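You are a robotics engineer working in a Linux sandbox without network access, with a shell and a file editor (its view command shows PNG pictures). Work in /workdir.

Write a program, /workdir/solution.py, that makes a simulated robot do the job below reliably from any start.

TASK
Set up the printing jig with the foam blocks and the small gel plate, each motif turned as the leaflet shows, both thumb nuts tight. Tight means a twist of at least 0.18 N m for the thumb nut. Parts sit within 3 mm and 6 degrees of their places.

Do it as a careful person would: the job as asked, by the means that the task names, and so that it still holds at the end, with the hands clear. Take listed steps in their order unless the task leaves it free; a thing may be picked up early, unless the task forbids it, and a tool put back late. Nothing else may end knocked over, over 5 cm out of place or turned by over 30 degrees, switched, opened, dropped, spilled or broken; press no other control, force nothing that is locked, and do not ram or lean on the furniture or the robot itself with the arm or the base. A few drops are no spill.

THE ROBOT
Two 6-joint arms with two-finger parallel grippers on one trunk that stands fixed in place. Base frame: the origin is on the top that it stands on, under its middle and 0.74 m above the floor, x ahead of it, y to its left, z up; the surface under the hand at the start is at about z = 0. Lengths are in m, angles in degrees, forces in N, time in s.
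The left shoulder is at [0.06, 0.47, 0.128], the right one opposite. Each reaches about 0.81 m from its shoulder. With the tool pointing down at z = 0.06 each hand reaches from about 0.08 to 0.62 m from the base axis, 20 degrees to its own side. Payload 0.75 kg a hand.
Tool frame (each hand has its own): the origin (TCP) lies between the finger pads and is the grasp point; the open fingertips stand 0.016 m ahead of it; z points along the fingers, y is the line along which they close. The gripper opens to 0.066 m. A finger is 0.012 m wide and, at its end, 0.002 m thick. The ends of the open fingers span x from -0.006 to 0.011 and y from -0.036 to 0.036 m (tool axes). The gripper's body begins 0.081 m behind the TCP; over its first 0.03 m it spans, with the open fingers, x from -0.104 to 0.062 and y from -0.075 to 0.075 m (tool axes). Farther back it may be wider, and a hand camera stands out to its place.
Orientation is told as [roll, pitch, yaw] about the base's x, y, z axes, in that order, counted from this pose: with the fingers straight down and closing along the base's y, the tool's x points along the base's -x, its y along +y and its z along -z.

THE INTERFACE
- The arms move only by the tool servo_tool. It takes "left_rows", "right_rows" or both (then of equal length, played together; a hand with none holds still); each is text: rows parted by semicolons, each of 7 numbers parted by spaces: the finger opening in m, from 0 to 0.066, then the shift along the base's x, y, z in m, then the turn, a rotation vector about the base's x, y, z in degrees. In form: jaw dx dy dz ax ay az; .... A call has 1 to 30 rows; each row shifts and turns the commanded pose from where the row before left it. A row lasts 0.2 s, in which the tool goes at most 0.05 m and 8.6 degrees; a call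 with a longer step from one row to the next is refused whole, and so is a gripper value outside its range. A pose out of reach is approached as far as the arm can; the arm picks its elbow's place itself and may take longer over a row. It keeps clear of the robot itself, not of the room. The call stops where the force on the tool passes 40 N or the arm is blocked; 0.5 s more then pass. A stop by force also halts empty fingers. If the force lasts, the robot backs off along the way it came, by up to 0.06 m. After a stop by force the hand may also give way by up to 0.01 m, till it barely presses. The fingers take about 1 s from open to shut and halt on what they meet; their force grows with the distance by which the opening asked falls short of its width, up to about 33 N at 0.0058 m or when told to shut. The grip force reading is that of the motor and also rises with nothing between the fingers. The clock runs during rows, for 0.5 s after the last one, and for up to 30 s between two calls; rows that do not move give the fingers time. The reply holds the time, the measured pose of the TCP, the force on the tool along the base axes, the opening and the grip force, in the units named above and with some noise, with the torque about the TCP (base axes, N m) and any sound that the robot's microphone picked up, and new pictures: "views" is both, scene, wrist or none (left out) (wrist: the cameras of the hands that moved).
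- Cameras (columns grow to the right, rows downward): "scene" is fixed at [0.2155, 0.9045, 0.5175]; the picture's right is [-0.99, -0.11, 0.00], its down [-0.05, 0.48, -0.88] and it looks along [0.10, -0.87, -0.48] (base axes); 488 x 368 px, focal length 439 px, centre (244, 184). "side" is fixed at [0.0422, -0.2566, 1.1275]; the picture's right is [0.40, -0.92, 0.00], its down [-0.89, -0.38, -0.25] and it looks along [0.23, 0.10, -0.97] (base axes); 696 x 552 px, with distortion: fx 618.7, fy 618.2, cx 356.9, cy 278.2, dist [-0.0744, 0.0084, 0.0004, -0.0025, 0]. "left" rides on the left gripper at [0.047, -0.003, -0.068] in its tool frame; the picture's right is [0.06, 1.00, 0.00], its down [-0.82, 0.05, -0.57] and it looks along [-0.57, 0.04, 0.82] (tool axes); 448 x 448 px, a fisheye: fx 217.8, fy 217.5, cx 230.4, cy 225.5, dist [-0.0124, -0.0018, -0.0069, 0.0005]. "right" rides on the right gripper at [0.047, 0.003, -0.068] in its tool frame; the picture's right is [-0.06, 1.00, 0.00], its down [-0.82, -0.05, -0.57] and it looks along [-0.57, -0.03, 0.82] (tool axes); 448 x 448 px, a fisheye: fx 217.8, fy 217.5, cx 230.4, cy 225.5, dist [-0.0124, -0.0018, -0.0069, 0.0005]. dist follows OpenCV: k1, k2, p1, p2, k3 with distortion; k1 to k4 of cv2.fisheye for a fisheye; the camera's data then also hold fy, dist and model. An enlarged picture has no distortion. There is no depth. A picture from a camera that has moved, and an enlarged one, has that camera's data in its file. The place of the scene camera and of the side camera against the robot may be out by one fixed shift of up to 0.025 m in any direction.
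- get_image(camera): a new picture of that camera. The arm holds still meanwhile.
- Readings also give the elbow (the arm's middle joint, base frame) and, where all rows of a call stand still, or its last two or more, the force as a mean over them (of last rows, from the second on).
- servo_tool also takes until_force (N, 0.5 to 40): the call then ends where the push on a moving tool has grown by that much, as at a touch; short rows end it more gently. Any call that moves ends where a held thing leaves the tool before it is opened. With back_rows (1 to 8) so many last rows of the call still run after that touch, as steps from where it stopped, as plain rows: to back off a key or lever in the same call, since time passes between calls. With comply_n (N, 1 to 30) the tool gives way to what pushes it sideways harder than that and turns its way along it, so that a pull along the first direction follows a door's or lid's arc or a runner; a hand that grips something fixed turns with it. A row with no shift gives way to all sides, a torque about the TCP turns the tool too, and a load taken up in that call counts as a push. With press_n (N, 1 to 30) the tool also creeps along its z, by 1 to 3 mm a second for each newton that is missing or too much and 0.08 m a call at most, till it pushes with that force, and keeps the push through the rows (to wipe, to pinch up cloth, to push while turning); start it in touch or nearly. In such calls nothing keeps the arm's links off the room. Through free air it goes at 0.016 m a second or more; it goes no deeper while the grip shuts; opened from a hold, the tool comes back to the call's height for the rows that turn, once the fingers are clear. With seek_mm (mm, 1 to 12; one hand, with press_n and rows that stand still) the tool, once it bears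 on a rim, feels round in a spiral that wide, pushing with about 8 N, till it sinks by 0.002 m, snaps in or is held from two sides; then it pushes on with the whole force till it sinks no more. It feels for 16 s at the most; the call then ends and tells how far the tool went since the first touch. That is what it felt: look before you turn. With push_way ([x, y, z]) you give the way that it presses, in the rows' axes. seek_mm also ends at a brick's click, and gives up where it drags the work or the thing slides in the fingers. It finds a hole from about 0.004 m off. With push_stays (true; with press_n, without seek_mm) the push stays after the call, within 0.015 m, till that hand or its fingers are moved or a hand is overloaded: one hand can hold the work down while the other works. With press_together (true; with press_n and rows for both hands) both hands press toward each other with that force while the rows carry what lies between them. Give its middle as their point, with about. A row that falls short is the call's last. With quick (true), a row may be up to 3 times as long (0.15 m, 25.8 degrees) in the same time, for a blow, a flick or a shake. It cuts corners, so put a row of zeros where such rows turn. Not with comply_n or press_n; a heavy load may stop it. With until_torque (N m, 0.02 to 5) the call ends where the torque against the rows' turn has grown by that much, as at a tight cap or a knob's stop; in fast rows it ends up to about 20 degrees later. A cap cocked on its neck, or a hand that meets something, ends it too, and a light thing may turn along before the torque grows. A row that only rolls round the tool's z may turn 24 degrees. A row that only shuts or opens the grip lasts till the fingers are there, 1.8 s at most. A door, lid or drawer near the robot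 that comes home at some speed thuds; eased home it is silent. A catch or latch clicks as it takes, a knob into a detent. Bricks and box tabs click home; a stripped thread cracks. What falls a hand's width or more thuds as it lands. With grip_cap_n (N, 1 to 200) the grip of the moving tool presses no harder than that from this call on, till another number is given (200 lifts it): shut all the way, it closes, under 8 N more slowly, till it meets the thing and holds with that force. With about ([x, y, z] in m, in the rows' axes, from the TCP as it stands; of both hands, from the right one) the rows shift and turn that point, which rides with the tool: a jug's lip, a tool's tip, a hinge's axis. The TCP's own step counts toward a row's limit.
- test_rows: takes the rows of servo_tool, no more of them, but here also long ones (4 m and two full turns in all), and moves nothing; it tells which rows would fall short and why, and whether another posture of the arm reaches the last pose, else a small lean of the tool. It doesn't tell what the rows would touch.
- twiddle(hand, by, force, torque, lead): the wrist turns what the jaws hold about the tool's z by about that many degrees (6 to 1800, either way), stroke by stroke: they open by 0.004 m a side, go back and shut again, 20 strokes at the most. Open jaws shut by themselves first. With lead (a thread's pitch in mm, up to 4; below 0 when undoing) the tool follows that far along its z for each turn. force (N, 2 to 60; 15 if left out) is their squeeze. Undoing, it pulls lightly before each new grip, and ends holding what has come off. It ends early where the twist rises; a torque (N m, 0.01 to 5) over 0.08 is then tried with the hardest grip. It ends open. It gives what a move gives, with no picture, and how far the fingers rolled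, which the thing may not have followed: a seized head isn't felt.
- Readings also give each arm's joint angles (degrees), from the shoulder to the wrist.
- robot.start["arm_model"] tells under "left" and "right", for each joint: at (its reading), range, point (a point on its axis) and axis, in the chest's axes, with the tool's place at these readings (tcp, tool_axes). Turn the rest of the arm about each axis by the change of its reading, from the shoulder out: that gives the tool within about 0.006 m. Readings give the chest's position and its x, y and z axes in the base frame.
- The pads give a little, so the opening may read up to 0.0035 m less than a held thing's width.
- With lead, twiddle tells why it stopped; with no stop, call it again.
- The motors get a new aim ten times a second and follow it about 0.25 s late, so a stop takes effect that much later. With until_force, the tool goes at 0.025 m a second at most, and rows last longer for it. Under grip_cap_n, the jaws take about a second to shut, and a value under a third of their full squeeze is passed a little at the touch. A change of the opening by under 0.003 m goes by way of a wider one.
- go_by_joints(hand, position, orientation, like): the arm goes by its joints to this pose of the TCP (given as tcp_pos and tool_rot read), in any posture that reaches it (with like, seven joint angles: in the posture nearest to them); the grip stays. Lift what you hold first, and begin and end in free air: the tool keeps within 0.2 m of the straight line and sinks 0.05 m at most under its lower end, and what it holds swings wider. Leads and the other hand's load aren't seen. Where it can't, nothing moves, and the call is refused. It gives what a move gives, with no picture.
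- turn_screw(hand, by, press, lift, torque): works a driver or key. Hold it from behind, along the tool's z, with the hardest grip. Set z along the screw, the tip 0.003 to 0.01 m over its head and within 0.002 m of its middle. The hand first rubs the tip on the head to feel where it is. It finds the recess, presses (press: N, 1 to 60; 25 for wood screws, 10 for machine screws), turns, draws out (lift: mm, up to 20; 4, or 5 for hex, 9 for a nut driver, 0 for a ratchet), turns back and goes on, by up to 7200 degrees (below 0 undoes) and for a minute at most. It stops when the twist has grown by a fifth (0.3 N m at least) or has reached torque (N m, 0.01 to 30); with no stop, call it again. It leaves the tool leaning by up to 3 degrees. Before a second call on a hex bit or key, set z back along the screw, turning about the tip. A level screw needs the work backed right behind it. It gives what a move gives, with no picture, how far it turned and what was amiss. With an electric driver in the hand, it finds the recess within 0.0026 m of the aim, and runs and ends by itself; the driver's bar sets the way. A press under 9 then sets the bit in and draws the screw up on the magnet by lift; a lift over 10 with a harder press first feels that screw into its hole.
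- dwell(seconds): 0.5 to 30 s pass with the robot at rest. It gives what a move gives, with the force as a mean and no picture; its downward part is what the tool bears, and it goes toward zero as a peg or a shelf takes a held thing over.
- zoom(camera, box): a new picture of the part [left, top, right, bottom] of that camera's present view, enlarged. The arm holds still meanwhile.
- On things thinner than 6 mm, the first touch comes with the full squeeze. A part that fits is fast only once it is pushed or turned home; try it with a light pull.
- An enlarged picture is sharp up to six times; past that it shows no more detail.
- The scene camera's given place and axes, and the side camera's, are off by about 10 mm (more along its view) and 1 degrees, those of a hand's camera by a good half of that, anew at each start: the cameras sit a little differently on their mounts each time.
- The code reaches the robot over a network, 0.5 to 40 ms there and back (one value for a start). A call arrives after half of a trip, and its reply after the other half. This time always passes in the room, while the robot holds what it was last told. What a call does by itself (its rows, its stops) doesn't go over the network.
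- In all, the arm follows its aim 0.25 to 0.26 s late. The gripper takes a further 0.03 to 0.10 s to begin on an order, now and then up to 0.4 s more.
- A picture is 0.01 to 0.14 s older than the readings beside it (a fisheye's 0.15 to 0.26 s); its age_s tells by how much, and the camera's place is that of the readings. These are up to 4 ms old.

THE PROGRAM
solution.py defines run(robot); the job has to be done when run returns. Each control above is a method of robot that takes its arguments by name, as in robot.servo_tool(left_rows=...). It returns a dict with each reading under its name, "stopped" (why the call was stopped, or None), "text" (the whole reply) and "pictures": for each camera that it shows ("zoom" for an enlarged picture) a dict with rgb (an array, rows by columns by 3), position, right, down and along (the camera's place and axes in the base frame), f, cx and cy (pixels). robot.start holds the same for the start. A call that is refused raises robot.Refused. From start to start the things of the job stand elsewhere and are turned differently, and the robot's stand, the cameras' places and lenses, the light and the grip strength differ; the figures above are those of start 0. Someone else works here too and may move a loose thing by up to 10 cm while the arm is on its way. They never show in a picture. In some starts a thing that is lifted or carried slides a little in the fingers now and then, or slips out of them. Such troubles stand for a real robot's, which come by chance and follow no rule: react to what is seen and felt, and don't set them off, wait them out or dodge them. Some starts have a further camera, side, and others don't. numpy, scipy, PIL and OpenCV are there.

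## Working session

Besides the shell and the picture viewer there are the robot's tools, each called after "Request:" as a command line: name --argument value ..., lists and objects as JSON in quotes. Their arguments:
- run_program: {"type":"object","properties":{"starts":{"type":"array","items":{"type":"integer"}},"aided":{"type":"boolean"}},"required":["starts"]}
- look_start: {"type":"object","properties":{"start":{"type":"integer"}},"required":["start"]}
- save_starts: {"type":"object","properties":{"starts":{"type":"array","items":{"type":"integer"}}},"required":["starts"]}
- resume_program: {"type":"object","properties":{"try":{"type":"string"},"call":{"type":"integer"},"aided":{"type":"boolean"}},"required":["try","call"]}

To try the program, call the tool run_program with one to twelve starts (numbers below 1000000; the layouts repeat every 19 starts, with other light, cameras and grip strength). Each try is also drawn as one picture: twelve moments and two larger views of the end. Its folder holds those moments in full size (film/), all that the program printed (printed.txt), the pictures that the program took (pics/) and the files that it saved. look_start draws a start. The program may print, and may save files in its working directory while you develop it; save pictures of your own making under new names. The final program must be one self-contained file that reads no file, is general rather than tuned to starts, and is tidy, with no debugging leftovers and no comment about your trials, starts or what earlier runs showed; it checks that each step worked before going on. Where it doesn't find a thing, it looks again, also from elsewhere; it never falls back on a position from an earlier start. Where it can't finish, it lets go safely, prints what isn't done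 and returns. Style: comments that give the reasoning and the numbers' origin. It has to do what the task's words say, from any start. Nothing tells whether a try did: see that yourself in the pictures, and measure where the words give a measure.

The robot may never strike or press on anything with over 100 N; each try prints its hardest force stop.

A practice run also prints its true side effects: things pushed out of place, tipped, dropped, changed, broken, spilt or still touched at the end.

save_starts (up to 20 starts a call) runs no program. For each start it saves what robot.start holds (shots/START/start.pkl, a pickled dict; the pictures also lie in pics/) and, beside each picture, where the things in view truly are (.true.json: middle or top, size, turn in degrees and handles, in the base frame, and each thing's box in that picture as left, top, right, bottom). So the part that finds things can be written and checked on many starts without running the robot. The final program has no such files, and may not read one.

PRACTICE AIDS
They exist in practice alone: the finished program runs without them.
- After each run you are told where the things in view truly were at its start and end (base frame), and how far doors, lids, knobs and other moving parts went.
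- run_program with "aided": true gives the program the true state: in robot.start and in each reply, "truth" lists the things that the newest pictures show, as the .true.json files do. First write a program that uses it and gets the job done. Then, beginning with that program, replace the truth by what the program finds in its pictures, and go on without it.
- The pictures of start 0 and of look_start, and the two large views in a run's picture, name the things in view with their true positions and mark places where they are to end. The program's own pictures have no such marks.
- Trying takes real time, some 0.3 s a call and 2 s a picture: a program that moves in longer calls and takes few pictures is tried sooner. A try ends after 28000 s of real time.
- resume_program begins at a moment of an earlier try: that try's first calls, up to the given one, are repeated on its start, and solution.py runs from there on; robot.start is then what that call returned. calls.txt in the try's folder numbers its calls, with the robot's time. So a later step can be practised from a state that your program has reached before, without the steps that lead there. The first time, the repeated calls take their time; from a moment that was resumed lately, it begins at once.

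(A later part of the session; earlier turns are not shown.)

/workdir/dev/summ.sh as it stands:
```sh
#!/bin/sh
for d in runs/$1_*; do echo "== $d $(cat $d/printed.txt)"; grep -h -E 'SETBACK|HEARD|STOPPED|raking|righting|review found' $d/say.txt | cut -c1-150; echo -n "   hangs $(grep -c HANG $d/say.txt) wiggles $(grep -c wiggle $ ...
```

Request:
run_program --starts '[93,94,95,96,97,98,99,100,101,102,103,104]'

```text
start 93: the program ran to its end; ended at 1045 s after 573 calls; force stops 0; side effects: none; picture: runs/042_start93/film.png
truly, at the start (base frame, m): printing jig middle [0.224, 0.01, 0.025], turned -109.0 degrees; pink heart block middle [0.228, 0.238, 0.017], turned 172.0 degrees; green tree block middle [0.395, -0.05, 0.017], turned -153.0 degrees; yellow house block middle [0.448, 0.406, 0.017], turned -94.0 degrees; blue fish block middle [0.295, 0.337, 0.017], turned -27.0 degrees; purple moon block middle [0.231, 0.412, 0.017], turned 14.0 degrees; orange boat block middle [0.435, 0.319, 0.017], turned -18.0 degrees; black lock bar middle [0.367, 0.391, 0.016], turned 13.0 degrees; small gel plate middle [0.107, 0.301, 0.015], turned -58.0 degrees; red paper frame middle [0.173, -0.265, 0.021], turned -166.0 degrees; thumb nut middle [0.431, -0.229, 0.014], turned 89.0 degrees; thumb nut middle [0.436, -0.515, 0.008], turned 66.0 degrees; white work board middle [0.423, 0.002, 0.007], turned -90.0 degrees; leaflet middle [0.572, 0.002, 0.139], turned -90.0 degrees
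truly, at the end (base frame, m): printing jig middle [0.224, 0.012, 0.025], turned -109.0 degrees; pink heart block middle [0.271, 0.057, 0.029], turned -109.0 degrees; green tree block middle [0.258, 0.019, 0.029], turned -109.0 degrees; yellow house block middle [0.233, 0.07, 0.029], turned -109.0 degrees; blue fish block middle [0.221, 0.032, 0.029], turned -109.0 degrees; purple moon block middle [0.195, 0.083, 0.029], turned -109.0 degrees; orange boat block middle [0.183, 0.045, 0.029], turned -110.0 degrees; black lock bar middle [0.243, 0.096, 0.028], turned -109.0 degrees; small gel plate middle [0.195, -0.04, 0.029], turned -109.0 degrees; red paper frame middle [0.225, 0.012, 0.041], turned -109.0 degrees; thumb nut middle [0.267, -0.087, 0.044], turned -168.0 degrees; thumb nut middle [0.318, 0.064, 0.044], turned 114.0 degrees; folded teal t-shirt middle [0.242, 0.736, 0.03], turned -89.0 degrees; folded teal t-shirt middle [0.248, 0.741, 0.01], turned -91.0 degrees; pink t-shirt middle [0.459, 0.752, 0.033]

start 94: the program ran to its end; ended at 2096 s after 1078 calls; force stops 0; side effects: none; picture: runs/042_start94/film.png
truly, at the start (base frame, m): printing jig middle [0.364, -0.048, 0.025], turned -90.0 degrees; pink heart block middle [0.343, 0.385, 0.017], turned -86.0 degrees; green tree block middle [0.36, 0.229, 0.017], turned 119.0 degrees; yellow house block middle [0.451, 0.466, 0.011], turned 52.0 degrees; blue fish block middle [0.439, 0.116, 0.017], turned -80.0 degrees; purple moon block middle [0.538, 0.232, 0.017], turned 151.0 degrees; orange boat block middle [0.119, 0.039, 0.011], turned -112.0 degrees; black lock bar middle [0.511, 0.322, 0.016], turned 59.0 degrees; small gel plate middle [0.332, 0.299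, 0.017], turned 93.0 degrees; red paper frame middle [0.514, -0.445, 0.024], turned 44.0 degrees; thumb nut middle [0.253, -0.412, 0.014], turned 168.0 degrees; thumb nut middle [0.253, -0.324, 0.014], turned 169.0 degrees; white work board middle [0.473, -0.048, 0.007], turned -90.0 degrees; leaflet middle [0.622, -0.048, 0.139], turned -90.0 degrees
truly, at the end (base frame, m): printing jig middle [0.365, -0.05, 0.025], turned -91.0 degrees; pink heart block middle [0.396, 0.008, 0.029], turned -91.0 degrees; green tree block middle [0.395, -0.032, 0.029], turned -91.0 degrees; yellow house block middle [0.356, 0.008, 0.029], turned -91.0 degrees; blue fish block middle [0.356, -0.031, 0.029], turned -91.0 degrees; purple moon block middle [0.316, 0.009, 0.029], turned -91.0 degrees; orange boat block middle [0.315, -0.031, 0.029], turned -91.0 degrees; black lock bar middle [0.357, 0.036, 0.028], turned -90.0 degrees; small gel plate middle [0.354, -0.108, 0.029], turned -91.0 degrees; red paper frame middle [0.366, -0.05, 0.041], turned -90.0 degrees; thumb nut middle [0.438, 0.03, 0.044], turned 108.0 degrees; thumb nut middle [0.436, -0.13, 0.044], turned -121.0 degrees; folded teal t-shirt middle [0.292, 0.686, 0.03], turned -89.0 degrees; pink t-shirt middle [0.509, 0.702, 0.033]

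start 95: the program ran to its end; ended at 1069 s after 592 calls; force stops 0; side effects: none; picture: runs/042_start95/film.png
truly, at the start (base frame, m): printing jig middle [0.3, -0.103, 0.025], turned -177.0 degrees; pink heart block middle [0.427, 0.321, 0.017], turned -86.0 degrees; green tree block middle [0.175, 0.126, 0.013], turned -61.0 degrees; yellow house block middle [0.466, 0.013, 0.017], turned -150.0 degrees; blue fish block middle [0.51, 0.285, 0.017], turned 111.0 degrees; purple moon block middle [0.24, 0.208, 0.017], turned -34.0 degrees; orange boat block middle [0.4, 0.162, 0.017], turned -149.0 degrees; black lock bar middle [0.279, 0.354, 0.016], turned 100.0 degrees; small gel plate middle [0.358, 0.436, 0.015], turned -78.0 degrees; red paper frame middle [0.28, -0.363, 0.025], turned -175.0 degrees; thumb nut middle [0.502, -0.53, 0.012], turned 6.0 degrees; thumb nut middle [0.505, -0.304, 0.014], turned 75.0 degrees; white work board middle [0.473, -0.048, 0.007], turned -90.0 degrees; leaflet middle [0.622, -0.048, 0.139], turned -90.0 degrees
truly, at the end (base frame, m): printing jig middle [0.3, -0.105, 0.025], turned -177.0 degrees; pink heart block middle [0.36, -0.132, 0.029], turned -177.0 degrees; green tree block middle [0.32, -0.134, 0.029], turned -177.0 degrees; yellow house block middle [0.358, -0.092, 0.029], turned -177.0 degrees; blue fish block middle [0.318, -0.094, 0.029], turned -177.0 degrees; purple moon block middle [0.356, -0.052, 0.029], turned -177.0 degrees; orange boat block middle [0.316, -0.054, 0.029], turned -177.0 degrees; black lock bar middle [0.387, -0.09, 0.028], turned -177.0 degrees; small gel plate middle [0.242, -0.098, 0.029], turned -177.0 degrees; red paper frame middle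 [0.3, -0.105, 0.041], turned -177.0 degrees; thumb nut middle [0.384, -0.173, 0.044], turned 134.0 degrees; thumb nut middle [0.224, -0.181, 0.044], turned 173.0 degrees; folded teal t-shirt middle [0.292, 0.686, 0.03], turned -89.0 degrees; folded teal t-shirt middle [0.298, 0.692, 0.01], turned -91.0 degrees; pink t-shirt middle [0.509, 0.702, 0.033]

start 96: the program ran to its end; ended at 1040 s after 587 calls; force stops 0; side effects: none; picture: runs/042_start96/film.png
truly, at the start (base frame, m): printing jig middle [0.314, 0.002, 0.025], turned -90.0 degrees; pink heart block middle [0.232, 0.377, 0.017], turned 7.0 degrees; green tree block middle [0.436, 0.361, 0.017], turned -131.0 degrees; yellow house block middle [0.397, 0.277, 0.017], turned -166.0 degrees; blue fish block middle [0.161, 0.12, 0.017], turned -59.0 degrees; purple moon block middle [0.391, 0.198, 0.017], turned -91.0 degrees; orange boat block middle [0.304, 0.16, 0.017], turned 177.0 degrees; black lock bar middle [0.157, 0.273, 0.016], turned 50.0 degrees; small gel plate middle [0.266, 0.508, 0.015], turned -161.0 degrees; red paper frame middle [0.289, -0.318, 0.025], turned 171.0 degrees; thumb nut middle [0.173, -0.162, 0.014], turned 127.0 degrees; thumb nut middle [0.285, -0.506, 0.008], turned 9.0 degrees; white work board middle [0.423, 0.002, 0.007], turned -90.0 degrees; leaflet middle [0.572, 0.002, 0.139], turned -90.0 degrees
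truly, at the end (base frame, m): printing jig middle [0.315, 0.002, 0.025], turned -90.0 degrees; pink heart block middle [0.344, 0.06, 0.029], turned -90.0 degrees; green tree block middle [0.344, 0.02, 0.029], turned -90.0 degrees; yellow house block middle [0.305, 0.06, 0.029], turned -90.0 degrees; blue fish block middle [0.305, 0.02, 0.029], turned -90.0 degrees; purple moon block middle [0.265, 0.06, 0.029], turned -90.0 degrees; orange boat block middle [0.264, 0.021, 0.029], turned -90.0 degrees; black lock bar middle [0.304, 0.088, 0.028], turned -90.0 degrees; small gel plate middle [0.304, -0.057, 0.029], turned 90.0 degrees; red paper frame middle [0.314, 0.003, 0.041], turned -90.0 degrees; thumb nut middle [0.386, -0.078, 0.044], turned 93.0 degrees; thumb nut middle [0.387, 0.082, 0.044], turned 83.0 degrees; folded teal t-shirt middle [0.242, 0.736, 0.03], turned -89.0 degrees; folded teal t-shirt middle [0.248, 0.742, 0.01], turned -91.0 degrees; pink t-shirt middle [0.459, 0.752, 0.033]

start 97: the program ran to its end; ended at 1061 s after 594 calls; force stops 0; side effects: none; picture: runs/042_start97/film.png
truly, at the start (base frame, m): printing jig middle [0.346, -0.046, 0.025], turned -175.0 degrees; pink heart block middle [0.239, 0.282, 0.017], turned 115.0 degrees; green tree block middle [0.389, 0.333, 0.017], turned -148.0 degrees; yellow house block middle [0.511, 0.365, 0.017], turned 170.0 degrees; blue fish block middle [0.286, 0.167, 0.017], turned 151.0 degrees; purple moon block middle [0.319, 0.327, 0.017], turned -40.0 degrees; orange boat block middle [0.2, 0.171, 0.017], turned -106.0 degrees; black lock bar middle [0.41, 0.4, 0.016], turned -73.0 degrees; small gel plate middle [0.329, 0.48, 0.015], turned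 -86.0 degrees; red paper frame middle [0.318, -0.272, 0.023], turned 6.0 degrees; thumb nut middle [0.243, -0.415, 0.014], turned 119.0 degrees; thumb nut middle [0.511, -0.509, 0.008], turned 131.0 degrees; white work board middle [0.473, 0.002, 0.007], turned -90.0 degrees; leaflet middle [0.622, 0.002, 0.139], turned -90.0 degrees
truly, at the end (base frame, m): printing jig middle [0.346, -0.049, 0.025], turned -176.0 degrees; pink heart block middle [0.406, -0.074, 0.029], turned -176.0 degrees; green tree block middle [0.366, -0.077, 0.029], turned -176.0 degrees; yellow house block middle [0.403, -0.035, 0.029], turned -176.0 degrees; blue fish block middle [0.364, -0.038, 0.029], turned -176.0 degrees; purple moon block middle [0.4, 0.005, 0.029], turned -176.0 degrees; orange boat block middle [0.361, 0.002, 0.029], turned -176.0 degrees; black lock bar middle [0.431, -0.033, 0.028], turned -175.0 degrees; small gel plate middle [0.287, -0.043, 0.029], turned -176.0 degrees; red paper frame middle [0.346, -0.05, 0.041], turned -176.0 degrees; thumb nut middle [0.271, -0.127, 0.044], turned -91.0 degrees; thumb nut middle [0.431, -0.115, 0.044], turned -151.0 degrees; folded teal t-shirt middle [0.292, 0.736, 0.03], turned -89.0 degrees; folded teal t-shirt middle [0.298, 0.741, 0.01], turned -91.0 degrees; pink t-shirt middle [0.509, 0.752, 0.033]

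start 98: the program ran to its end; ended at 1244 s after 764 calls; force stops 0; side effects: none; picture: runs/042_start98/film.png
truly, at the start (base frame, m): printing jig middle [0.379, -0.059, 0.025], turned -13.0 degrees; pink heart block middle [0.244, 0.132, 0.017], turned 87.0 degrees; green tree block middle [0.441, 0.14, 0.017], turned -76.0 degrees; yellow house block middle [0.504, 0.318, 0.017], turned -114.0 degrees; blue fish block middle [0.278, 0.303, 0.017], turned 138.0 degrees; purple moon block middle [0.316, 0.222, 0.017], turned 106.0 degrees; orange boat block middle [0.31, 0.146, 0.017], turned -158.0 degrees; black lock bar middle [0.377, 0.472, 0.01], turned 41.0 degrees; small gel plate middle [0.395, 0.343, 0.017], turned -113.0 degrees; red paper frame middle [0.384, -0.31, 0.027], turned -90.0 degrees; thumb nut middle [0.552, -0.289, 0.014], turned -5.0 degrees; thumb nut middle [0.308, -0.522, 0.008], turned 179.0 degrees; white work board middle [0.473, -0.048, 0.007], turned -90.0 degrees; leaflet middle [0.622, -0.048, 0.139], turned -90.0 degrees
truly, at the end (base frame, m): printing jig middle [0.379, -0.058, 0.025], turned -13.0 degrees; pink heart block middle [0.329, -0.017, 0.029], turned -13.0 degrees; green tree block middle [0.368, -0.025, 0.029], turned -13.0 degrees; yellow house block middle [0.32, -0.055, 0.029], turned -13.0 degrees; blue fish block middle [0.359, -0.064, 0.029], turned -13.0 degrees; purple moon block middle [0.312, -0.094, 0.029], turned -13.0 degrees; orange boat block middle [0.35, -0.104, 0.029], turned -13.0 degrees; black lock bar middle [0.293, -0.051, 0.028], turned -13.0 degrees; small gel plate middle [0.434, -0.081, 0.029], turned -13.0 degrees; red paper frame middle [0.379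, -0.058, 0.041], turned -13.0 degrees; thumb nut middle [0.473, -0.005, 0.044], turned 27.0 degrees; thumb nut middle [0.317, 0.03, 0.044], turned -60.0 degrees; folded teal t-shirt middle [0.292, 0.686, 0.03], turned -89.0 degrees; folded teal t-shirt middle [0.298, 0.692, 0.01], turned -91.0 degrees; pink t-shirt middle [0.509, 0.702, 0.033]

start 99: the program ran to its end; ended at 1140 s after 633 calls; force stops 0; side effects: none; picture: runs/042_start99/film.png
truly, at the start (base frame, m): printing jig middle [0.234, -0.045, 0.025], turned 80.0 degrees; pink heart block middle [0.077, 0.088, 0.011], turned -120.0 degrees; green tree block middle [0.291, 0.19, 0.017], turned 72.0 degrees; yellow house block middle [0.486, 0.285, 0.017], turned 136.0 degrees; blue fish block middle [0.387, -0.147, 0.017], turned -162.0 degrees; purple moon block middle [0.248, 0.256, 0.017], turned -82.0 degrees; orange boat block middle [0.478, 0.039, 0.017], turned 16.0 degrees; black lock bar middle [0.375, 0.381, 0.016], turned 58.0 degrees; small gel plate middle [0.383, 0.29, 0.017], turned -87.0 degrees; red paper frame middle [0.288, -0.318, 0.027], turned -87.0 degrees; thumb nut middle [0.448, -0.468, 0.014], turned -40.0 degrees; thumb nut middle [0.505, -0.43, 0.014], turned -14.0 degrees; white work board middle [0.473, -0.048, 0.007], turned -90.0 degrees; leaflet middle [0.622, -0.048, 0.139], turned -90.0 degrees
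truly, at the end (base frame, m): printing jig middle [0.234, -0.046, 0.025], turned 81.0 degrees; pink heart block middle [0.195, -0.098, 0.029], turned 81.0 degrees; green tree block middle [0.201, -0.059, 0.029], turned 81.0 degrees; yellow house block middle [0.236, -0.105, 0.029], turned 81.0 degrees; blue fish block middle [0.241, -0.065, 0.029], turned 81.0 degrees; purple moon block middle [0.275, -0.111, 0.029], turned 81.0 degrees; orange boat block middle [0.281, -0.072, 0.029], turned 81.0 degrees; black lock bar middle [0.231, -0.132, 0.028], turned 81.0 degrees; small gel plate middle [0.254, 0.01, 0.029], turned -99.0 degrees; red paper frame middle [0.234, -0.044, 0.041], turned 81.0 degrees; thumb nut middle [0.149, -0.113, 0.044], turned 167.0 degrees; thumb nut middle [0.176, 0.045, 0.044], turned -158.0 degrees; folded teal t-shirt middle [0.292, 0.686, 0.03], turned -89.0 degrees; folded teal t-shirt middle [0.298, 0.692, 0.01], turned -91.0 degrees

start 100: the program ran to its end; ended at 1221 s after 719 calls; force stops 0; side effects: none; picture: runs/042_start100/film.png
truly, at the start (base frame, m): printing jig middle [0.364, -0.048, 0.025], turned -90.0 degrees; pink heart block middle [0.355, 0.484, 0.011], turned 107.0 degrees; green tree block middle [0.222, 0.059, 0.017], turned -144.0 degrees; yellow house block middle [0.275, 0.244, 0.017], turned 175.0 degrees; blue fish block middle [0.496, 0.216, 0.017], turned 160.0 degrees; purple moon block middle [0.419, 0.174, 0.017], turned 143.0 degrees; orange boat block middle [0.51, 0.315, 0.017], turned -128.0 degrees; black lock bar middle [0.383, 0.367, 0.016], turned -93.0 degrees; small gel plate middle [0.383, 0.29, 0.017], turned -87.0 degrees; red paper frame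 middle [0.249, -0.306, 0.023], turned 109.0 degrees; thumb nut middle [0.492, -0.269, 0.014], turned -56.0 degrees; thumb nut middle [0.359, -0.501, 0.014], turned 160.0 degrees; white work board middle [0.473, -0.048, 0.007], turned -90.0 degrees; leaflet middle [0.622, -0.048, 0.139], turned -90.0 degrees
truly, at the end (base frame, m): printing jig middle [0.365, -0.05, 0.025], turned -91.0 degrees; pink heart block middle [0.396, 0.007, 0.029], turned -91.0 degrees; green tree block middle [0.395, -0.032, 0.029], turned -91.0 degrees; yellow house block middle [0.356, 0.008, 0.029], turned -91.0 degrees; blue fish block middle [0.356, -0.032, 0.029], turned -91.0 degrees; purple moon block middle [0.317, 0.009, 0.029], turned -91.0 degrees; orange boat block middle [0.316, -0.031, 0.029], turned -91.0 degrees; black lock bar middle [0.357, 0.037, 0.028], turned 89.0 degrees; small gel plate middle [0.353, -0.108, 0.029], turned 89.0 degrees; red paper frame middle [0.366, -0.051, 0.041], turned -91.0 degrees; thumb nut middle [0.436, -0.131, 0.044], turned -153.0 degrees; thumb nut middle [0.439, 0.029, 0.044], turned -133.0 degrees; folded teal t-shirt middle [0.292, 0.686, 0.03], turned -89.0 degrees; folded teal t-shirt middle [0.298, 0.692, 0.01], turned -91.0 degrees; pink t-shirt middle [0.509, 0.702, 0.033]

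start 101: the program ran to its end; ended at 1234 s after 728 calls; force stops 0; side effects: none; picture: runs/042_start101/film.png
truly, at the start (base frame, m): printing jig middle [0.364, -0.048, 0.025], turned -90.0 degrees; pink heart block middle [0.42, 0.463, 0.011], turned -64.0 degrees; green tree block middle [0.321, 0.276, 0.017], turned 178.0 degrees; yellow house block middle [0.241, 0.274, 0.017], turned 31.0 degrees; blue fish block middle [0.218, 0.029, 0.017], turned 28.0 degrees; purple moon block middle [0.223, 0.185, 0.017], turned -115.0 degrees; orange boat block middle [0.365, 0.199, 0.017], turned -72.0 degrees; black lock bar middle [0.275, 0.379, 0.016], turned -111.0 degrees; small gel plate middle [0.514, 0.307, 0.017], turned -71.0 degrees; red paper frame middle [0.384, -0.31, 0.027], turned -90.0 degrees; thumb nut middle [0.515, -0.468, 0.014], turned 144.0 degrees; thumb nut middle [0.276, -0.449, 0.014], turned -122.0 degrees; white work board middle [0.473, -0.048, 0.007], turned -90.0 degrees; leaflet middle [0.622, -0.048, 0.139], turned -90.0 degrees
truly, at the end (base frame, m): printing jig middle [0.364, -0.05, 0.025], turned -91.0 degrees; pink heart block middle [0.394, 0.007, 0.029], turned -91.0 degrees; green tree block middle [0.394, -0.032, 0.029], turned -91.0 degrees; yellow house block middle [0.355, 0.008, 0.029], turned -91.0 degrees; blue fish block middle [0.354, -0.032, 0.029], turned -91.0 degrees; purple moon block middle [0.313, 0.008, 0.029], turned -91.0 degrees; orange boat block middle [0.313, -0.031, 0.029], turned -91.0 degrees; black lock bar middle [0.353, 0.036, 0.028], turned 89.0 degrees; small gel plate middle [0.352, -0.108, 0.029], turned 89.0 degrees; red paper frame middle [0.364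, -0.051, 0.041], turned -90.0 degrees; thumb nut middle [0.437, 0.029, 0.044], turned 137.0 degrees; thumb nut middle [0.434, -0.131, 0.044], turned -111.0 degrees; folded teal t-shirt middle [0.292, 0.686, 0.03], turned -89.0 degrees; folded teal t-shirt middle [0.298, 0.692, 0.01], turned -91.0 degrees; pink t-shirt middle [0.509, 0.702, 0.033]

start 102: the program ran to its end; ended at 1207 s after 689 calls; force stops 0; side effects: none; picture: runs/042_start102/film.png
truly, at the start (base frame, m): printing jig middle [0.336, -0.048, 0.025], turned -78.0 degrees; pink heart block middle [0.254, 0.275, 0.017], turned 14.0 degrees; green tree block middle [0.418, 0.127, 0.017], turned -82.0 degrees; yellow house block middle [0.474, 0.479, 0.011], turned 80.0 degrees; blue fish block middle [0.32, 0.31, 0.017], turned -52.0 degrees; purple moon block middle [0.204, 0.14, 0.017], turned -146.0 degrees; orange boat block middle [0.508, 0.205, 0.017], turned -141.0 degrees; black lock bar middle [0.321, 0.219, 0.016], turned 87.0 degrees; small gel plate middle [0.504, 0.354, 0.017], turned -165.0 degrees; red paper frame middle [0.353, -0.326, 0.023], turned -170.0 degrees; thumb nut middle [0.501, -0.549, 0.008], turned -26.0 degrees; thumb nut middle [0.516, -0.458, 0.014], turned -28.0 degrees; white work board middle [0.473, -0.048, 0.007], turned -90.0 degrees; leaflet middle [0.622, -0.048, 0.139], turned -90.0 degrees
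truly, at the end (base frame, m): printing jig middle [0.337, -0.048, 0.025], turned -78.0 degrees; pink heart block middle [0.354, 0.015, 0.029], turned -78.0 degrees; green tree block middle [0.362, -0.024, 0.029], turned -78.0 degrees; yellow house block middle [0.315, 0.007, 0.029], turned -78.0 degrees; blue fish block middle [0.323, -0.032, 0.029], turned -78.0 degrees; purple moon block middle [0.276, -0.002, 0.029], turned -78.0 degrees; orange boat block middle [0.284, -0.04, 0.029], turned -78.0 degrees; black lock bar middle [0.309, 0.034, 0.028], turned -78.0 degrees; small gel plate middle [0.339, -0.107, 0.029], turned 102.0 degrees; red paper frame middle [0.337, -0.046, 0.041], turned -78.0 degrees; thumb nut middle [0.39, 0.046, 0.044], turned 161.0 degrees; thumb nut middle [0.424, -0.111, 0.044], turned -120.0 degrees; folded teal t-shirt middle [0.292, 0.686, 0.03], turned -89.0 degrees; folded teal t-shirt middle [0.298, 0.692, 0.01], turned -91.0 degrees

start 103: the program ran to its end; ended at 1068 s after 591 calls; force stops 0; side effects: none; picture: runs/042_start103/film.png
truly, at the start (base frame, m): printing jig middle [0.288, -0.058, 0.025], turned 98.0 degrees; pink heart block middle [0.511, 0.289, 0.017], turned 113.0 degrees; green tree block middle [0.207, 0.227, 0.017], turned 97.0 degrees; yellow house block middle [0.413, 0.194, 0.017], turned -143.0 degrees; blue fish block middle [0.321, 0.217, 0.017], turned -93.0 degrees; purple moon block middle [0.242, 0.291, 0.017], turned 173.0 degrees; orange boat block middle [0.442, -0.104, 0.017], turned -6.0 degrees; black lock bar middle [0.268, 0.423, 0.015], turned 115.0 degrees; small gel plate middle [0.457, 0.367, 0.017], turned 78.0 degrees; red paper frame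 middle [0.384, -0.31, 0.027], turned -90.0 degrees; thumb nut middle [0.249, -0.276, 0.014], turned -26.0 degrees; thumb nut middle [0.448, -0.451, 0.014], turned -22.0 degrees; white work board middle [0.473, -0.048, 0.007], turned -90.0 degrees; leaflet middle [0.622, -0.048, 0.139], turned -90.0 degrees
truly, at the end (base frame, m): printing jig middle [0.288, -0.055, 0.025], turned 97.0 degrees; pink heart block middle [0.266, -0.116, 0.029], turned 97.0 degrees; green tree block middle [0.261, -0.076, 0.029], turned 97.0 degrees; yellow house block middle [0.307, -0.111, 0.029], turned 97.0 degrees; blue fish block middle [0.3, -0.071, 0.029], turned 97.0 degrees; purple moon block middle [0.346, -0.105, 0.029], turned 97.0 degrees; orange boat block middle [0.341, -0.066, 0.029], turned 97.0 degrees; black lock bar middle [0.311, -0.138, 0.028], turned 97.0 degrees; small gel plate middle [0.291, 0.004, 0.029], turned 97.0 degrees; red paper frame middle [0.289, -0.053, 0.041], turned 97.0 degrees; thumb nut middle [0.227, -0.143, 0.044], turned 167.0 degrees; thumb nut middle [0.206, 0.015, 0.044], turned -9.0 degrees; folded teal t-shirt middle [0.292, 0.686, 0.03], turned -89.0 degrees; folded teal t-shirt middle [0.298, 0.692, 0.01], turned -91.0 degrees; pink t-shirt middle [0.509, 0.702, 0.033]

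start 104: the program ran to its end; ended at 1120 s after 628 calls; force stops 0; side effects: none; picture: runs/042_start104/film.png
truly, at the start (base frame, m): printing jig middle [0.211, -0.068, 0.025], turned -17.0 degrees; pink heart block middle [0.426, 0.073, 0.017], turned -166.0 degrees; green tree block middle [0.165, 0.123, 0.011], turned -83.0 degrees; yellow house block middle [0.308, 0.165, 0.017], turned 144.0 degrees; blue fish block middle [0.486, 0.358, 0.017], turned -14.0 degrees; purple moon block middle [0.279, 0.376, 0.017], turned 71.0 degrees; orange boat block middle [0.542, 0.208, 0.017], turned 31.0 degrees; black lock bar middle [0.478, 0.461, 0.01], turned 86.0 degrees; small gel plate middle [0.383, 0.332, 0.017], turned -71.0 degrees; red paper frame middle [0.384, -0.31, 0.027], turned -90.0 degrees; thumb nut middle [0.426, -0.161, 0.014], turned -150.0 degrees; thumb nut middle [0.305, -0.457, 0.014], turned 87.0 degrees; white work board middle [0.473, -0.048, 0.007], turned -90.0 degrees; leaflet middle [0.622, -0.048, 0.139], turned -90.0 degrees
truly, at the end (base frame, m): printing jig middle [0.21, -0.065, 0.025], turned -17.0 degrees; pink heart block middle [0.163, -0.02, 0.029], turned -17.0 degrees; green tree block middle [0.201, -0.032, 0.029], turned -17.0 degrees; yellow house block middle [0.152, -0.058, 0.029], turned -17.0 degrees; blue fish block middle [0.19, -0.07, 0.029], turned -17.0 degrees; purple moon block middle [0.141, -0.097, 0.029], turned -17.0 degrees; orange boat block middle [0.178, -0.109, 0.029], turned -17.0 degrees; black lock bar middle [0.125, -0.05, 0.028], turned -17.0 degrees; small gel plate middle [0.263, -0.093, 0.029], turned -17.0 degrees; red paper frame middle [0.21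, -0.064, 0.041], turned -17.0 degrees; thumb nut middle [0.308, -0.019, 0.044], turned 62.0 degrees; thumb nut middle [0.154, 0.027, 0.044], turned 76.0 degrees; folded teal t-shirt middle [0.292, 0.686, 0.03], turned -89.0 degrees; folded teal t-shirt middle [0.298, 0.692, 0.01], turned -91.0 degrees; pink t-shirt middle [0.509, 0.702, 0.033]
```

```bash
cd /workdir; cp solution.py dev/solution_042.py; dev/summ.sh 042; cat dev/tw.py | head -30; python3 dev/tw.py 042
```

```text
== runs/042_start100 
[65 174s p26] review found bar [374.44 367.91  24.69] 0.86 [374.95 368.55  24.04]
[81 200s p29] review found moon [409.49 174.04  23.56] 0.85 [411.83 175.39  26.14]
[100 240s p33] review found gel [373.39 289.19  23.02] 0.66 [374.07 289.59  21.13]
[152 330s p43] review found gel [375.84 291.05  20.07] 0.65 [373.39 289.19  23.02]
   hangs 1 wiggles 0 placed 10 pulls: 0.54 0.11 
== runs/042_start101 
[50 139s p23] review found bar [273.87 377.85  26.28] 0.86 [273.44 375.93  26.7 ]
[52 142s p24] review found gel [513.58 304.78  23.28] 0.62 [513.81 303.12  23.3 ]
[98 228s p34] review found bar [274.33 372.29  29.53] 0.73 [273.87 377.85  26.28]
   hangs 1 wiggles 0 placed 9 pulls: 6.81 0.33 0.00 
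== runs/042_start102 
[65 165s p26] review found fish [321.21 309.69  26.  ] 0.85 [320.22 309.41  25.54]
[129 274s p39] review found bar [318.63 216.93  29.13] 0.86 [321.8  220.17  27.93]
   hangs 1 wiggles 0 placed 9 pulls: 0.37 9.80 8.51 8.12 2.35 
== runs/042_start103 
[52 143s p24] review found moon [243.98 291.3   25.14] 0.81 [243.07 289.25  24.61]
[85 196s p30] review found moon [241.55 291.71  25.21] 0.85 [243.98 291.3   25.14]
   hangs 1 wiggles 0 placed 9 pulls: 0.02 0.43 
== runs/042_start104 
[81 197s p29] review found gel [392.81 332.21  19.2 ] 0.71 [394.   330.23  18.07]
   hangs 1 wiggles 0 placed 9 pulls: 3.57 3.68 2.88 0.53 
== runs/042_start93 
[66 179s p26] review found gel [114.25 298.75  22.6 ] 0.66 [102.62 298.59  16.29]
[81 206s p29] review found bar [361.28 386.43  29.79] 0.85 [362.06 392.71  25.92]
[95 229s p32] review found bar [363.7  392.69  26.93] 0.85 [361.28 386.43  29.79]
   hangs 2 wiggles 0 placed 9 pulls: 0.13 0.25 
== runs/042_start94 
[131 288s p40] review found bar [525.11 306.2   27.35] 0.72 [511.4  314.33  25.19]
[285 566s p60] SETBACK the frame does not find its studs
[559 1103s p104] SETBACK no grasp gets at the other nut
[561 1114s p105] SETBACK no grasp gets at the other nut
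[561 1114s p105] plan raking other nut right [-0.97  0.26  0.  ] 90 [-0.26  0.    0.97] [ 537.05 -123.65   44.69] 0
[590 1209s p117] SETBACK no grasp gets at the other nut
[590 1209s p117] plan raking other nut right [0.71 0.71 0.  ] 90 [-0.   -0.26  0.97] [ 455.34 -149.44   32.08] 0
[613 1283s p126] SETBACK no grasp gets at the other nut
[613 1283s p126] plan raking other nut right [-0.97  0.26  0.  ] 90 [-0.26  0.    0.97] [ 537.37 -123.23   45.1 ] 0
[658 1424s p146] SETBACK no grasp gets at the other nut
[658 1424s p146] plan raking other nut right [0.87 0.5  0.  ] 90 [-0.   -0.26  0.97] [ 455.17 -150.19   31.49] 0
[666 1456s p148] plan righting ('right', np.float64(269.91770293270025), -5, 4) 47.14 0 [ 300. -240.   22.]
[730 1565s p162] plan righting ('right', np.float64(93.22265020995712), 5, 4) 47.69 0 [ 300. -240.   22.]
   hangs 8 wiggles 0 placed 10 pulls: 0.83 3.99 0.76 5.62 7.52 6.70 7.71 -0.01 
== runs/042_start95 
[49 140s p23] review found moon [234.58 207.26  24.66] 0.83 [235.04 207.54  26.19]
[67 180s p26] review found fish [503.21 285.6   25.21] 0.85 [502.13 284.89  24.55]
[160 356s p43] review found gel [352.21 435.43  17.51] 0.70 [351.41 434.84  15.84]
[395 736s p61] plan righting ('right', np.float64(90.06413265590669), 75, 4) 87.00 -35 [ 300.   -237.13   21.98]
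[398 745s p62] plan righting ('right', np.float64(90.11021231314227), 80, 4) 90.62 -40 [ 300.   -236.79   21.48]
[409 766s p64] plan righting ('right', np.float64(90.11021231314227), 15, 4) 40.00 0 [ 300. -240.   22.]
[411 770s p65] plan righting ('right', np.float64(73.66362680427046), 25, 4) 44.33 0 [ 300. -240.   22.]
   hangs 1 wiggles 1 placed 10 pulls: 0.95 0.56 
== runs/042_start96 
   hangs 1 wiggles 0 placed 10 pulls: 0.54 0.31 
== runs/042_start97 
[51 148s p23] review found bar [406.41 395.24  28.96] 0.85 [405.45 397.58  24.33]
[67 173s p27] review found moon [315.02 324.79  26.34] 0.84 [313.51 324.99  26.64]
[117 259s p37] review found bar [406.51 395.4   25.98] 0.72 [406.41 395.24  28.96]
[152 330s p43] review found bar [406.32 396.58  26.98] 0.86 [406.51 395.4   25.98]
   hangs 2 wiggles 3 placed 10 pulls: 0.74 1.20 
== runs/042_start98 
[68 178s p27] review found boat [316.26 142.72  25.61] 0.83 [316.4  145.82  24.58]
[83 202s p30] review found gel [404.32 336.42  19.24] 0.69 [403.51 342.12  12.28]
[100 232s p33] review found gel [405.33 340.67  18.17] 0.72 [404.32 336.42  19.24]
[122 282s p37] review found moon [323.49 220.59  24.74] 0.85 [322.1  222.18  24.2 ]
[138 317s p40] review found gel [405.09 336.09  19.63] 0.78 [405.33 340.67  18.17]
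[218 470s p51] STOPPED stopped in row 8 (right hand): the held thing left the tool; the commanded pose is now the measured one
[218 470s p51] SETBACK stopped in row 8 (right hand): the held thing left the tool; the commanded pose is now the measured one
[223 482s p53] review found nut [ 552.57 -293.94   24.45] 0.77 [ 551.38 -296.31   22.42]
[546 937s p81] plan righting ('right', np.float64(89.79825328087733), 30, 4) 45.93 0 [ 300. -240.   22.]
   hangs 1 wiggles 0 placed 10 pulls: 0.30 1.65 
== runs/042_start99 
[114 277s p35] review found gel [378.42 292.65  20.38] 0.64 [377.01 288.6   19.87]
[171 379s p45] review found gel [379.53 292.38  23.47] 0.62 [378.42 292.65  20.38]
   hangs 1 wiggles 3 placed 10 pulls: 3.32 0.62 2.09 
import glob,re,numpy as np
for d in sorted(glob.glob('runs/041_*')):
    L=open(d+'/say.txt').read().splitlines()
    cur=[];res=[]
    for i,l in enumerate(L):
        if '  turn ' in l:
            m=re.search(r'turn (\d+) M (\S+) net (\S+) q5 (\S+)',l); cur.append((int(m[1]),float(m[2]),float(m[3]),float(m[4])))
        elif ' grip ' in l: cur=[]
        elif ' NUT ' in l and cur and cur[-1][2]>0.2:
            res.append(' '.join(f'{a}:{n:.2f}' for a,M,n,q in cur[-6:])+f' (q5 {cur[-1][3]:.0f} base {cur[-1][1]-cur[-1][2]:.2f})'); cur=[]
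    for r in res: print(d[5:],r)
041_start81 168:0.03 240:0.23 244:0.25 248:0.24 252:0.30 (q5 85 base 0.10)
041_start81 48:0.14 52:0.11 80:0.47 (q5 -6 base 0.08)
041_start82 168:0.01 216:0.16 220:0.21 224:0.28 228:0.29 (q5 62 base 0.12)
041_start82 24:0.19 28:0.21 32:0.28 36:0.31 (q5 -41 base 0.09)
041_start83 168:0.02 240:0.21 244:0.31 248:0.34 (q5 80 base 0.08)
041_start83 168:-0.01 288:0.27 292:0.28 (q5 126 base 0.12)
041_start84 168:0.04 216:0.09 244:0.33 248:0.39 (q5 79 base 0.12)
041_start84 168:-0.05 240:0.19 244:0.24 248:0.38 (q5 81 base 0.11)
041_start85 144:0.12 148:0.15 152:0.18 156:0.25 160:0.35 (q5 -5 base 0.11)
041_start85 24:0.39 28:0.38 (q5 -141 base 0.11)
041_start86 52:0.20 56:0.18 60:0.26 64:0.24 68:0.28 72:0.35 (q5 -96 base 0.09)
041_start86 28:0.12 32:0.16 36:0.25 40:0.21 44:0.28 48:0.30 (q5 -30 base 0.06)
041_start87 168:-0.01 288:0.11 292:0.15 296:0.26 300:0.30 (q5 134 base 0.12)
041_start87 168:-0.01 240:0.29 244:0.27 (q5 74 base 0.12)
041_start88 168:-0.04 240:0.16 268:0.34 272:0.26 (q5 103 base 0.11)
041_start88 48:0.28 52:0.27 (q5 -122 base 0.10)
041_start89 124:0.10 128:0.16 132:0.16 136:0.20 140:0.28 144:0.28 (q5 -23 base 0.12)
041_start89 144:0.19 148:0.25 152:0.27 (q5 -14 base 0.11)
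041_start90 48:0.33 52:0.43 (q5 -25 base 0.05)
041_start90 168:0.01 264:0.28 268:0.25 (q5 102 base 0.09)
041_start91 168:0.10 172:0.11 200:0.44 204:0.44 (q5 37 base 0.10)
041_start91 48:0.08 76:0.33 80:0.42 (q5 -84 base 0.11)
041_start92 168:0.03 240:0.23 244:0.22 248:0.28 252:0.31 (q5 84 base 0.10)
041_start92 48:0.27 52:0.34 (q5 -25 base 0.07)
```

```bash
cd /workdir; sed -i "s#glob.glob('runs/041_\*')#glob.glob('runs/'+__import__('sys').argv[1]+'_*')#" dev/tw.py; python3 dev/tw.py 042; awk -F'[][ ]' '$2>=205 && $2<=330' runs/042_start94/say.txt | cut -c1-170
```

```text
042_start100 96:0.12 100:0.18 104:0.21 108:0.29 112:0.32 (q5 -54 base 0.10)
042_start100 24:0.37 28:0.40 (q5 -60 base 0.09)
042_start101 96:0.19 100:0.22 104:0.28 108:0.30 (q5 -58 base 0.12)
042_start101 24:0.21 28:0.22 32:0.33 (q5 -46 base 0.09)
042_start102 168:0.10 172:0.12 176:0.15 180:0.15 184:0.25 188:0.30 (q5 20 base 0.10)
042_start102 152:0.11 156:0.19 160:0.22 164:0.24 168:0.28 172:0.34 (q5 6 base 0.12)
042_start103 96:0.17 100:0.20 104:0.26 108:0.32 (q5 -60 base 0.12)
042_start103 224:0.08 228:0.14 232:0.22 236:0.20 240:0.31 244:0.32 (q5 78 base 0.12)
042_start104 168:0.04 192:0.23 196:0.26 200:0.27 (q5 34 base 0.11)
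042_start104 72:0.07 124:0.19 128:0.30 132:0.31 (q5 -38 base 0.11)
042_start93 168:-0.02 216:0.07 244:0.21 248:0.25 252:0.28 (q5 84 base 0.10)
042_start93 168:-0.01 216:0.07 244:0.20 248:0.26 252:0.29 (q5 83 base 0.12)
042_start94 24:0.16 28:0.21 56:0.27 60:0.30 (q5 -107 base 0.12)
042_start94 96:0.22 100:0.27 104:0.33 (q5 29 base 0.05)
042_start95 168:0.00 216:0.20 220:0.15 224:0.20 228:0.25 232:0.36 (q5 65 base 0.11)
042_start95 168:-0.07 240:0.15 244:0.20 248:0.25 252:0.31 (q5 88 base 0.11)
042_start96 120:0.30 124:0.24 (q5 -40 base 0.10)
042_start96 168:-0.01 240:0.22 244:0.25 248:0.30 (q5 82 base 0.11)
042_start97 168:-0.01 216:0.14 244:0.35 248:0.38 (q5 79 base 0.09)
042_start97 168:-0.05 240:0.17 244:0.20 248:0.30 252:0.27 (q5 88 base 0.09)
042_start98 72:0.25 76:0.25 80:0.40 (q5 26 base -0.00)
042_start98 168:0.04 240:0.19 244:0.20 248:0.29 252:0.38 (q5 83 base 0.09)
042_start99 168:0.01 240:0.17 244:0.20 248:0.21 252:0.31 (q5 88 base 0.09)
042_start99 168:0.01 240:0.15 244:0.18 248:0.23 252:0.32 (q5 93 base 0.10)
[206 428s p52] grip [-0.84 -0.68 -0.72] width 13.10
[208 434s p53] hold frame 151 0.79 [-0.21 -0.37  0.06] [ 1.43 -0.69  0.41] tip in part [-1.58 70.67  4.53] w 13.10
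[210 438s p53]   settle [ 1.02  0.17 -0.67]
[211 438s p53]   settle [-0.64 -1.41 -1.36]
[212 439s p53]   settle [ 0.81  0.01 -0.41]
[216 450s p53] HANG 0 0 [-0.04 -0.18 19.24 -0.33 -1.29  0.02] [-1.54  0.76 16.84 -0.04 -0.89  0.07] [-2.44  1.88 17.31  0.37 -0.61 -0.4 ] [-3.45  2.   19.24  0.63  0.83 -
[219 453s p54] hold frame 152 0.79 [ 0.12 -1.46 -0.17] [-0.09  0.02  0.07] tip in part [-1.59 70.65  4.35] w 13.10
[221 457s p54]   settle [ 1.35 -0.79 -0.6 ]
[222 458s p54]   settle [-0.35 -0.43 -0.93]
[223 458s p54]   settle [-0.93 -0.87 -1.15]
[227 469s p54] HANG 0 0 [ 0.5  -0.54 18.53 -0.16 -1.38 -0.16] [-1.14 -0.15 15.48  0.02 -0.87 -0.11] [-0.83 -0.28 15.17 -0.07 -0.89 -0.4 ] [-1.45 -0.13 17.18  0.29  0.55 -
[230 472s p55] hold frame 152 0.79 [-0.11 -1.51  0.14] [ 0.46 -0.01  0.46] tip in part [-1.77 70.65  4.08] w 13.10
[232 476s p55]   settle [ 1.08  0.09 -0.49]
[233 477s p55]   settle [-1.35 -0.13 -1.14]
[234 478s p55]   settle [-2.06 -0.57  0.14]
[238 488s p55] HANG 1 0 [ 0.45 -0.6  20.4   0.11 -1.36  0.15] [-1.06  0.79 15.73  0.3  -0.94  0.18] [-0.57  0.91 15.53  0.22 -1.09 -0.4 ] [-1.28  1.12 18.    0.56  0.67 -
[241 491s p56] hold frame 152 0.81 [ 0.17 -0.79 -0.82] [-0.74  0.03 -0.21] tip in part [-1.98 70.62  4.1 ] w 13.00
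[243 494s p56]   settle [0.65 0.68 0.68]
[244 495s p56]   settle [0.64 0.49 0.39]
[245 496s p56]   settle [ 0.07 -0.24 -2.03]
[249 507s p56] HANG -1 0 [-0.78 -1.27 17.72 -0.54 -1.26 -0.25] [-1.   -0.08 15.79 -0.45 -1.05 -0.28] [-1.13  0.92 15.86 -0.05 -1.07 -0.66] [-1.89  1.11 17.77 -0.01  0.38 
[252 510s p57] hold frame 156 0.79 [-0.18 -0.63  0.83] [ 1.24 -0.03  0.42] tip in part [-2.16 70.67  3.93] w 13.20
[254 513s p57]   settle [ 0.46 -0.63 -0.1 ]
[255 514s p57]   settle [ 0.36 -0.72 -0.4 ]
[256 515s p57]   settle [-0.74 -0.09 -0.85]
[260 525s p57] HANG 0 1 [ 0.74 -0.03 18.43 -0.04 -1.43 -0.09] [-0.76 -0.22 12.22 -0.14 -1.23 -0.1 ] [-0.73 -0.44 11.74  0.16 -1.24 -0.17] [-1.18 -0.54 12.87  0.22  0.01 -
[263 529s p58] hold frame 156 0.79 [ 0.06 -3.05 -0.08] [0.41 0.02 0.14] tip in part [-2.47 70.65  3.85] w 13.20
[265 530s p59] hold frame 156 0.78 [-0.05  0.15 -0.01] [ 0.01 -0.02 -0.15] tip in part [-2.5  70.67  4.06] w 13.20
[267 534s p59]   settle [1.39 1.06 1.86]
[268 535s p59]   settle [ 0.69 -0.12  0.1 ]
[269 536s p59]   settle [ 0.05 -1.11 -2.45]
[273 546s p59] HANG 0 -1 [ 0.88 -2.72 19.24 -0.33 -1.31  0.27] [-1.68 -0.03 15.33  0.24 -0.71 -0.01] [-1.07  0.31 15.43  0.44 -0.53 -0.38] [-2.57  1.35 17.26  0.39  0.82 
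[276 549s p60] hold frame 159 0.77 [ 0.03 -1.32 -0.08] [0.15 0.01 0.21] tip in part [-2.66 70.66  3.87] w 13.20
[278 553s p60]   settle [ 1.81 -0.15  1.  ]
[279 554s p60]   settle [-0.52  1.16  0.49]
[280 555s p60]   settle [-1.42  0.65 -0.6 ]
[284 565s p60] HANG 0 0 [ 1.06 -1.06 18.16 -0.23 -1.34  0.15] [-1.12  2.   15.96  0.53 -0.73  0.01] [-0.56  1.04 15.47  0.24 -0.67 -0.53] [-1.34  1.05 16.9   0.01  0.58 -
[285 566s p60] SETBACK the frame does not find its studs
[289 579s p61] hold frame 159 0.75 [-0.03 -0.82 -0.39] [-0.16 -0.07  0.26] tip in part [-2.93 70.71  3.68] w 13.10
[293 584s p62] PLACED frame [ 1.5   3.26 15.02] [  1.91   1.24 -90.26]
[293 584s p62] plan frame ('right', 180, -5, 14) 6.16 True
[296 592s p63] seen frame [-0.21 -0.29  0.1 ] [ 0.1   0.29 -0.2 ] tilt 1.78 z 49.93 0.03
[298 595s p63]   settle [0.62 0.82 2.15]
[299 596s p63]   settle [0.51 0.62 1.85]
[301 599s p63] grip [ 1.31 -0.32 -0.3 ] width 13.10
[303 603s p64] hold frame 140 0.77 [-0.2  -0.05  0.06] [-0.52  0.68  0.79] tip in part [ 0.94 69.31  3.72] w 13.10
[308 615s p64] HANG 0 0 [-0.33 -0.12 19.24 -0.32  1.23  0.31] [-0.87  0.47 14.52  0.07  1.52  0.12] [-0.9  -0.76  9.95  0.1   1.09 -0.09] [-0.77 -1.32  4.5  -0.28 -0.22  
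[309 617s p64]   hung [-1.55 -0.84  0.86 -0.08 -0.02  0.13]
[312 619s p65] PLACED frame [ 0.59 -0.13  0.71] [ 0.04 -0.13  0.19]
[312 619s p65] plan nut ('right', 0, 0, 8) 3.50 True
[314 625s p66]   doubt nut 44 0.81
[314 625s p66] seen nut [-0.04 -0.03 -0.  ] [-0.71 -0.15  1.2 ] tilt 0.00 z 21.36 0.04
[317 630s p66] grip [-0.1  -0.01 -0.81] width 24.30
[320 638s p67] hold nut 30 0.67 [-0.05  0.57 -0.  ] [ 0.78 -0.65 -0.83] tip in part [-0.65  0.66 -6.35] w 24.30
[320 638s p67] stud 27 0.53 [ 0.35 -0.65  0.02]
[322 640s p68] hold nut 31 0.72 [ 0.02  0.92 -0.  ] [ 0.17 -0.12  0.01] tip in part [-0.72  0.78 -6.38] w 24.30
[322 640s p68] stud 27 0.58 [ 0.28 -0.13  0.  ]
[323 642s p68]   settle [-0.01  0.85  0.27]
```

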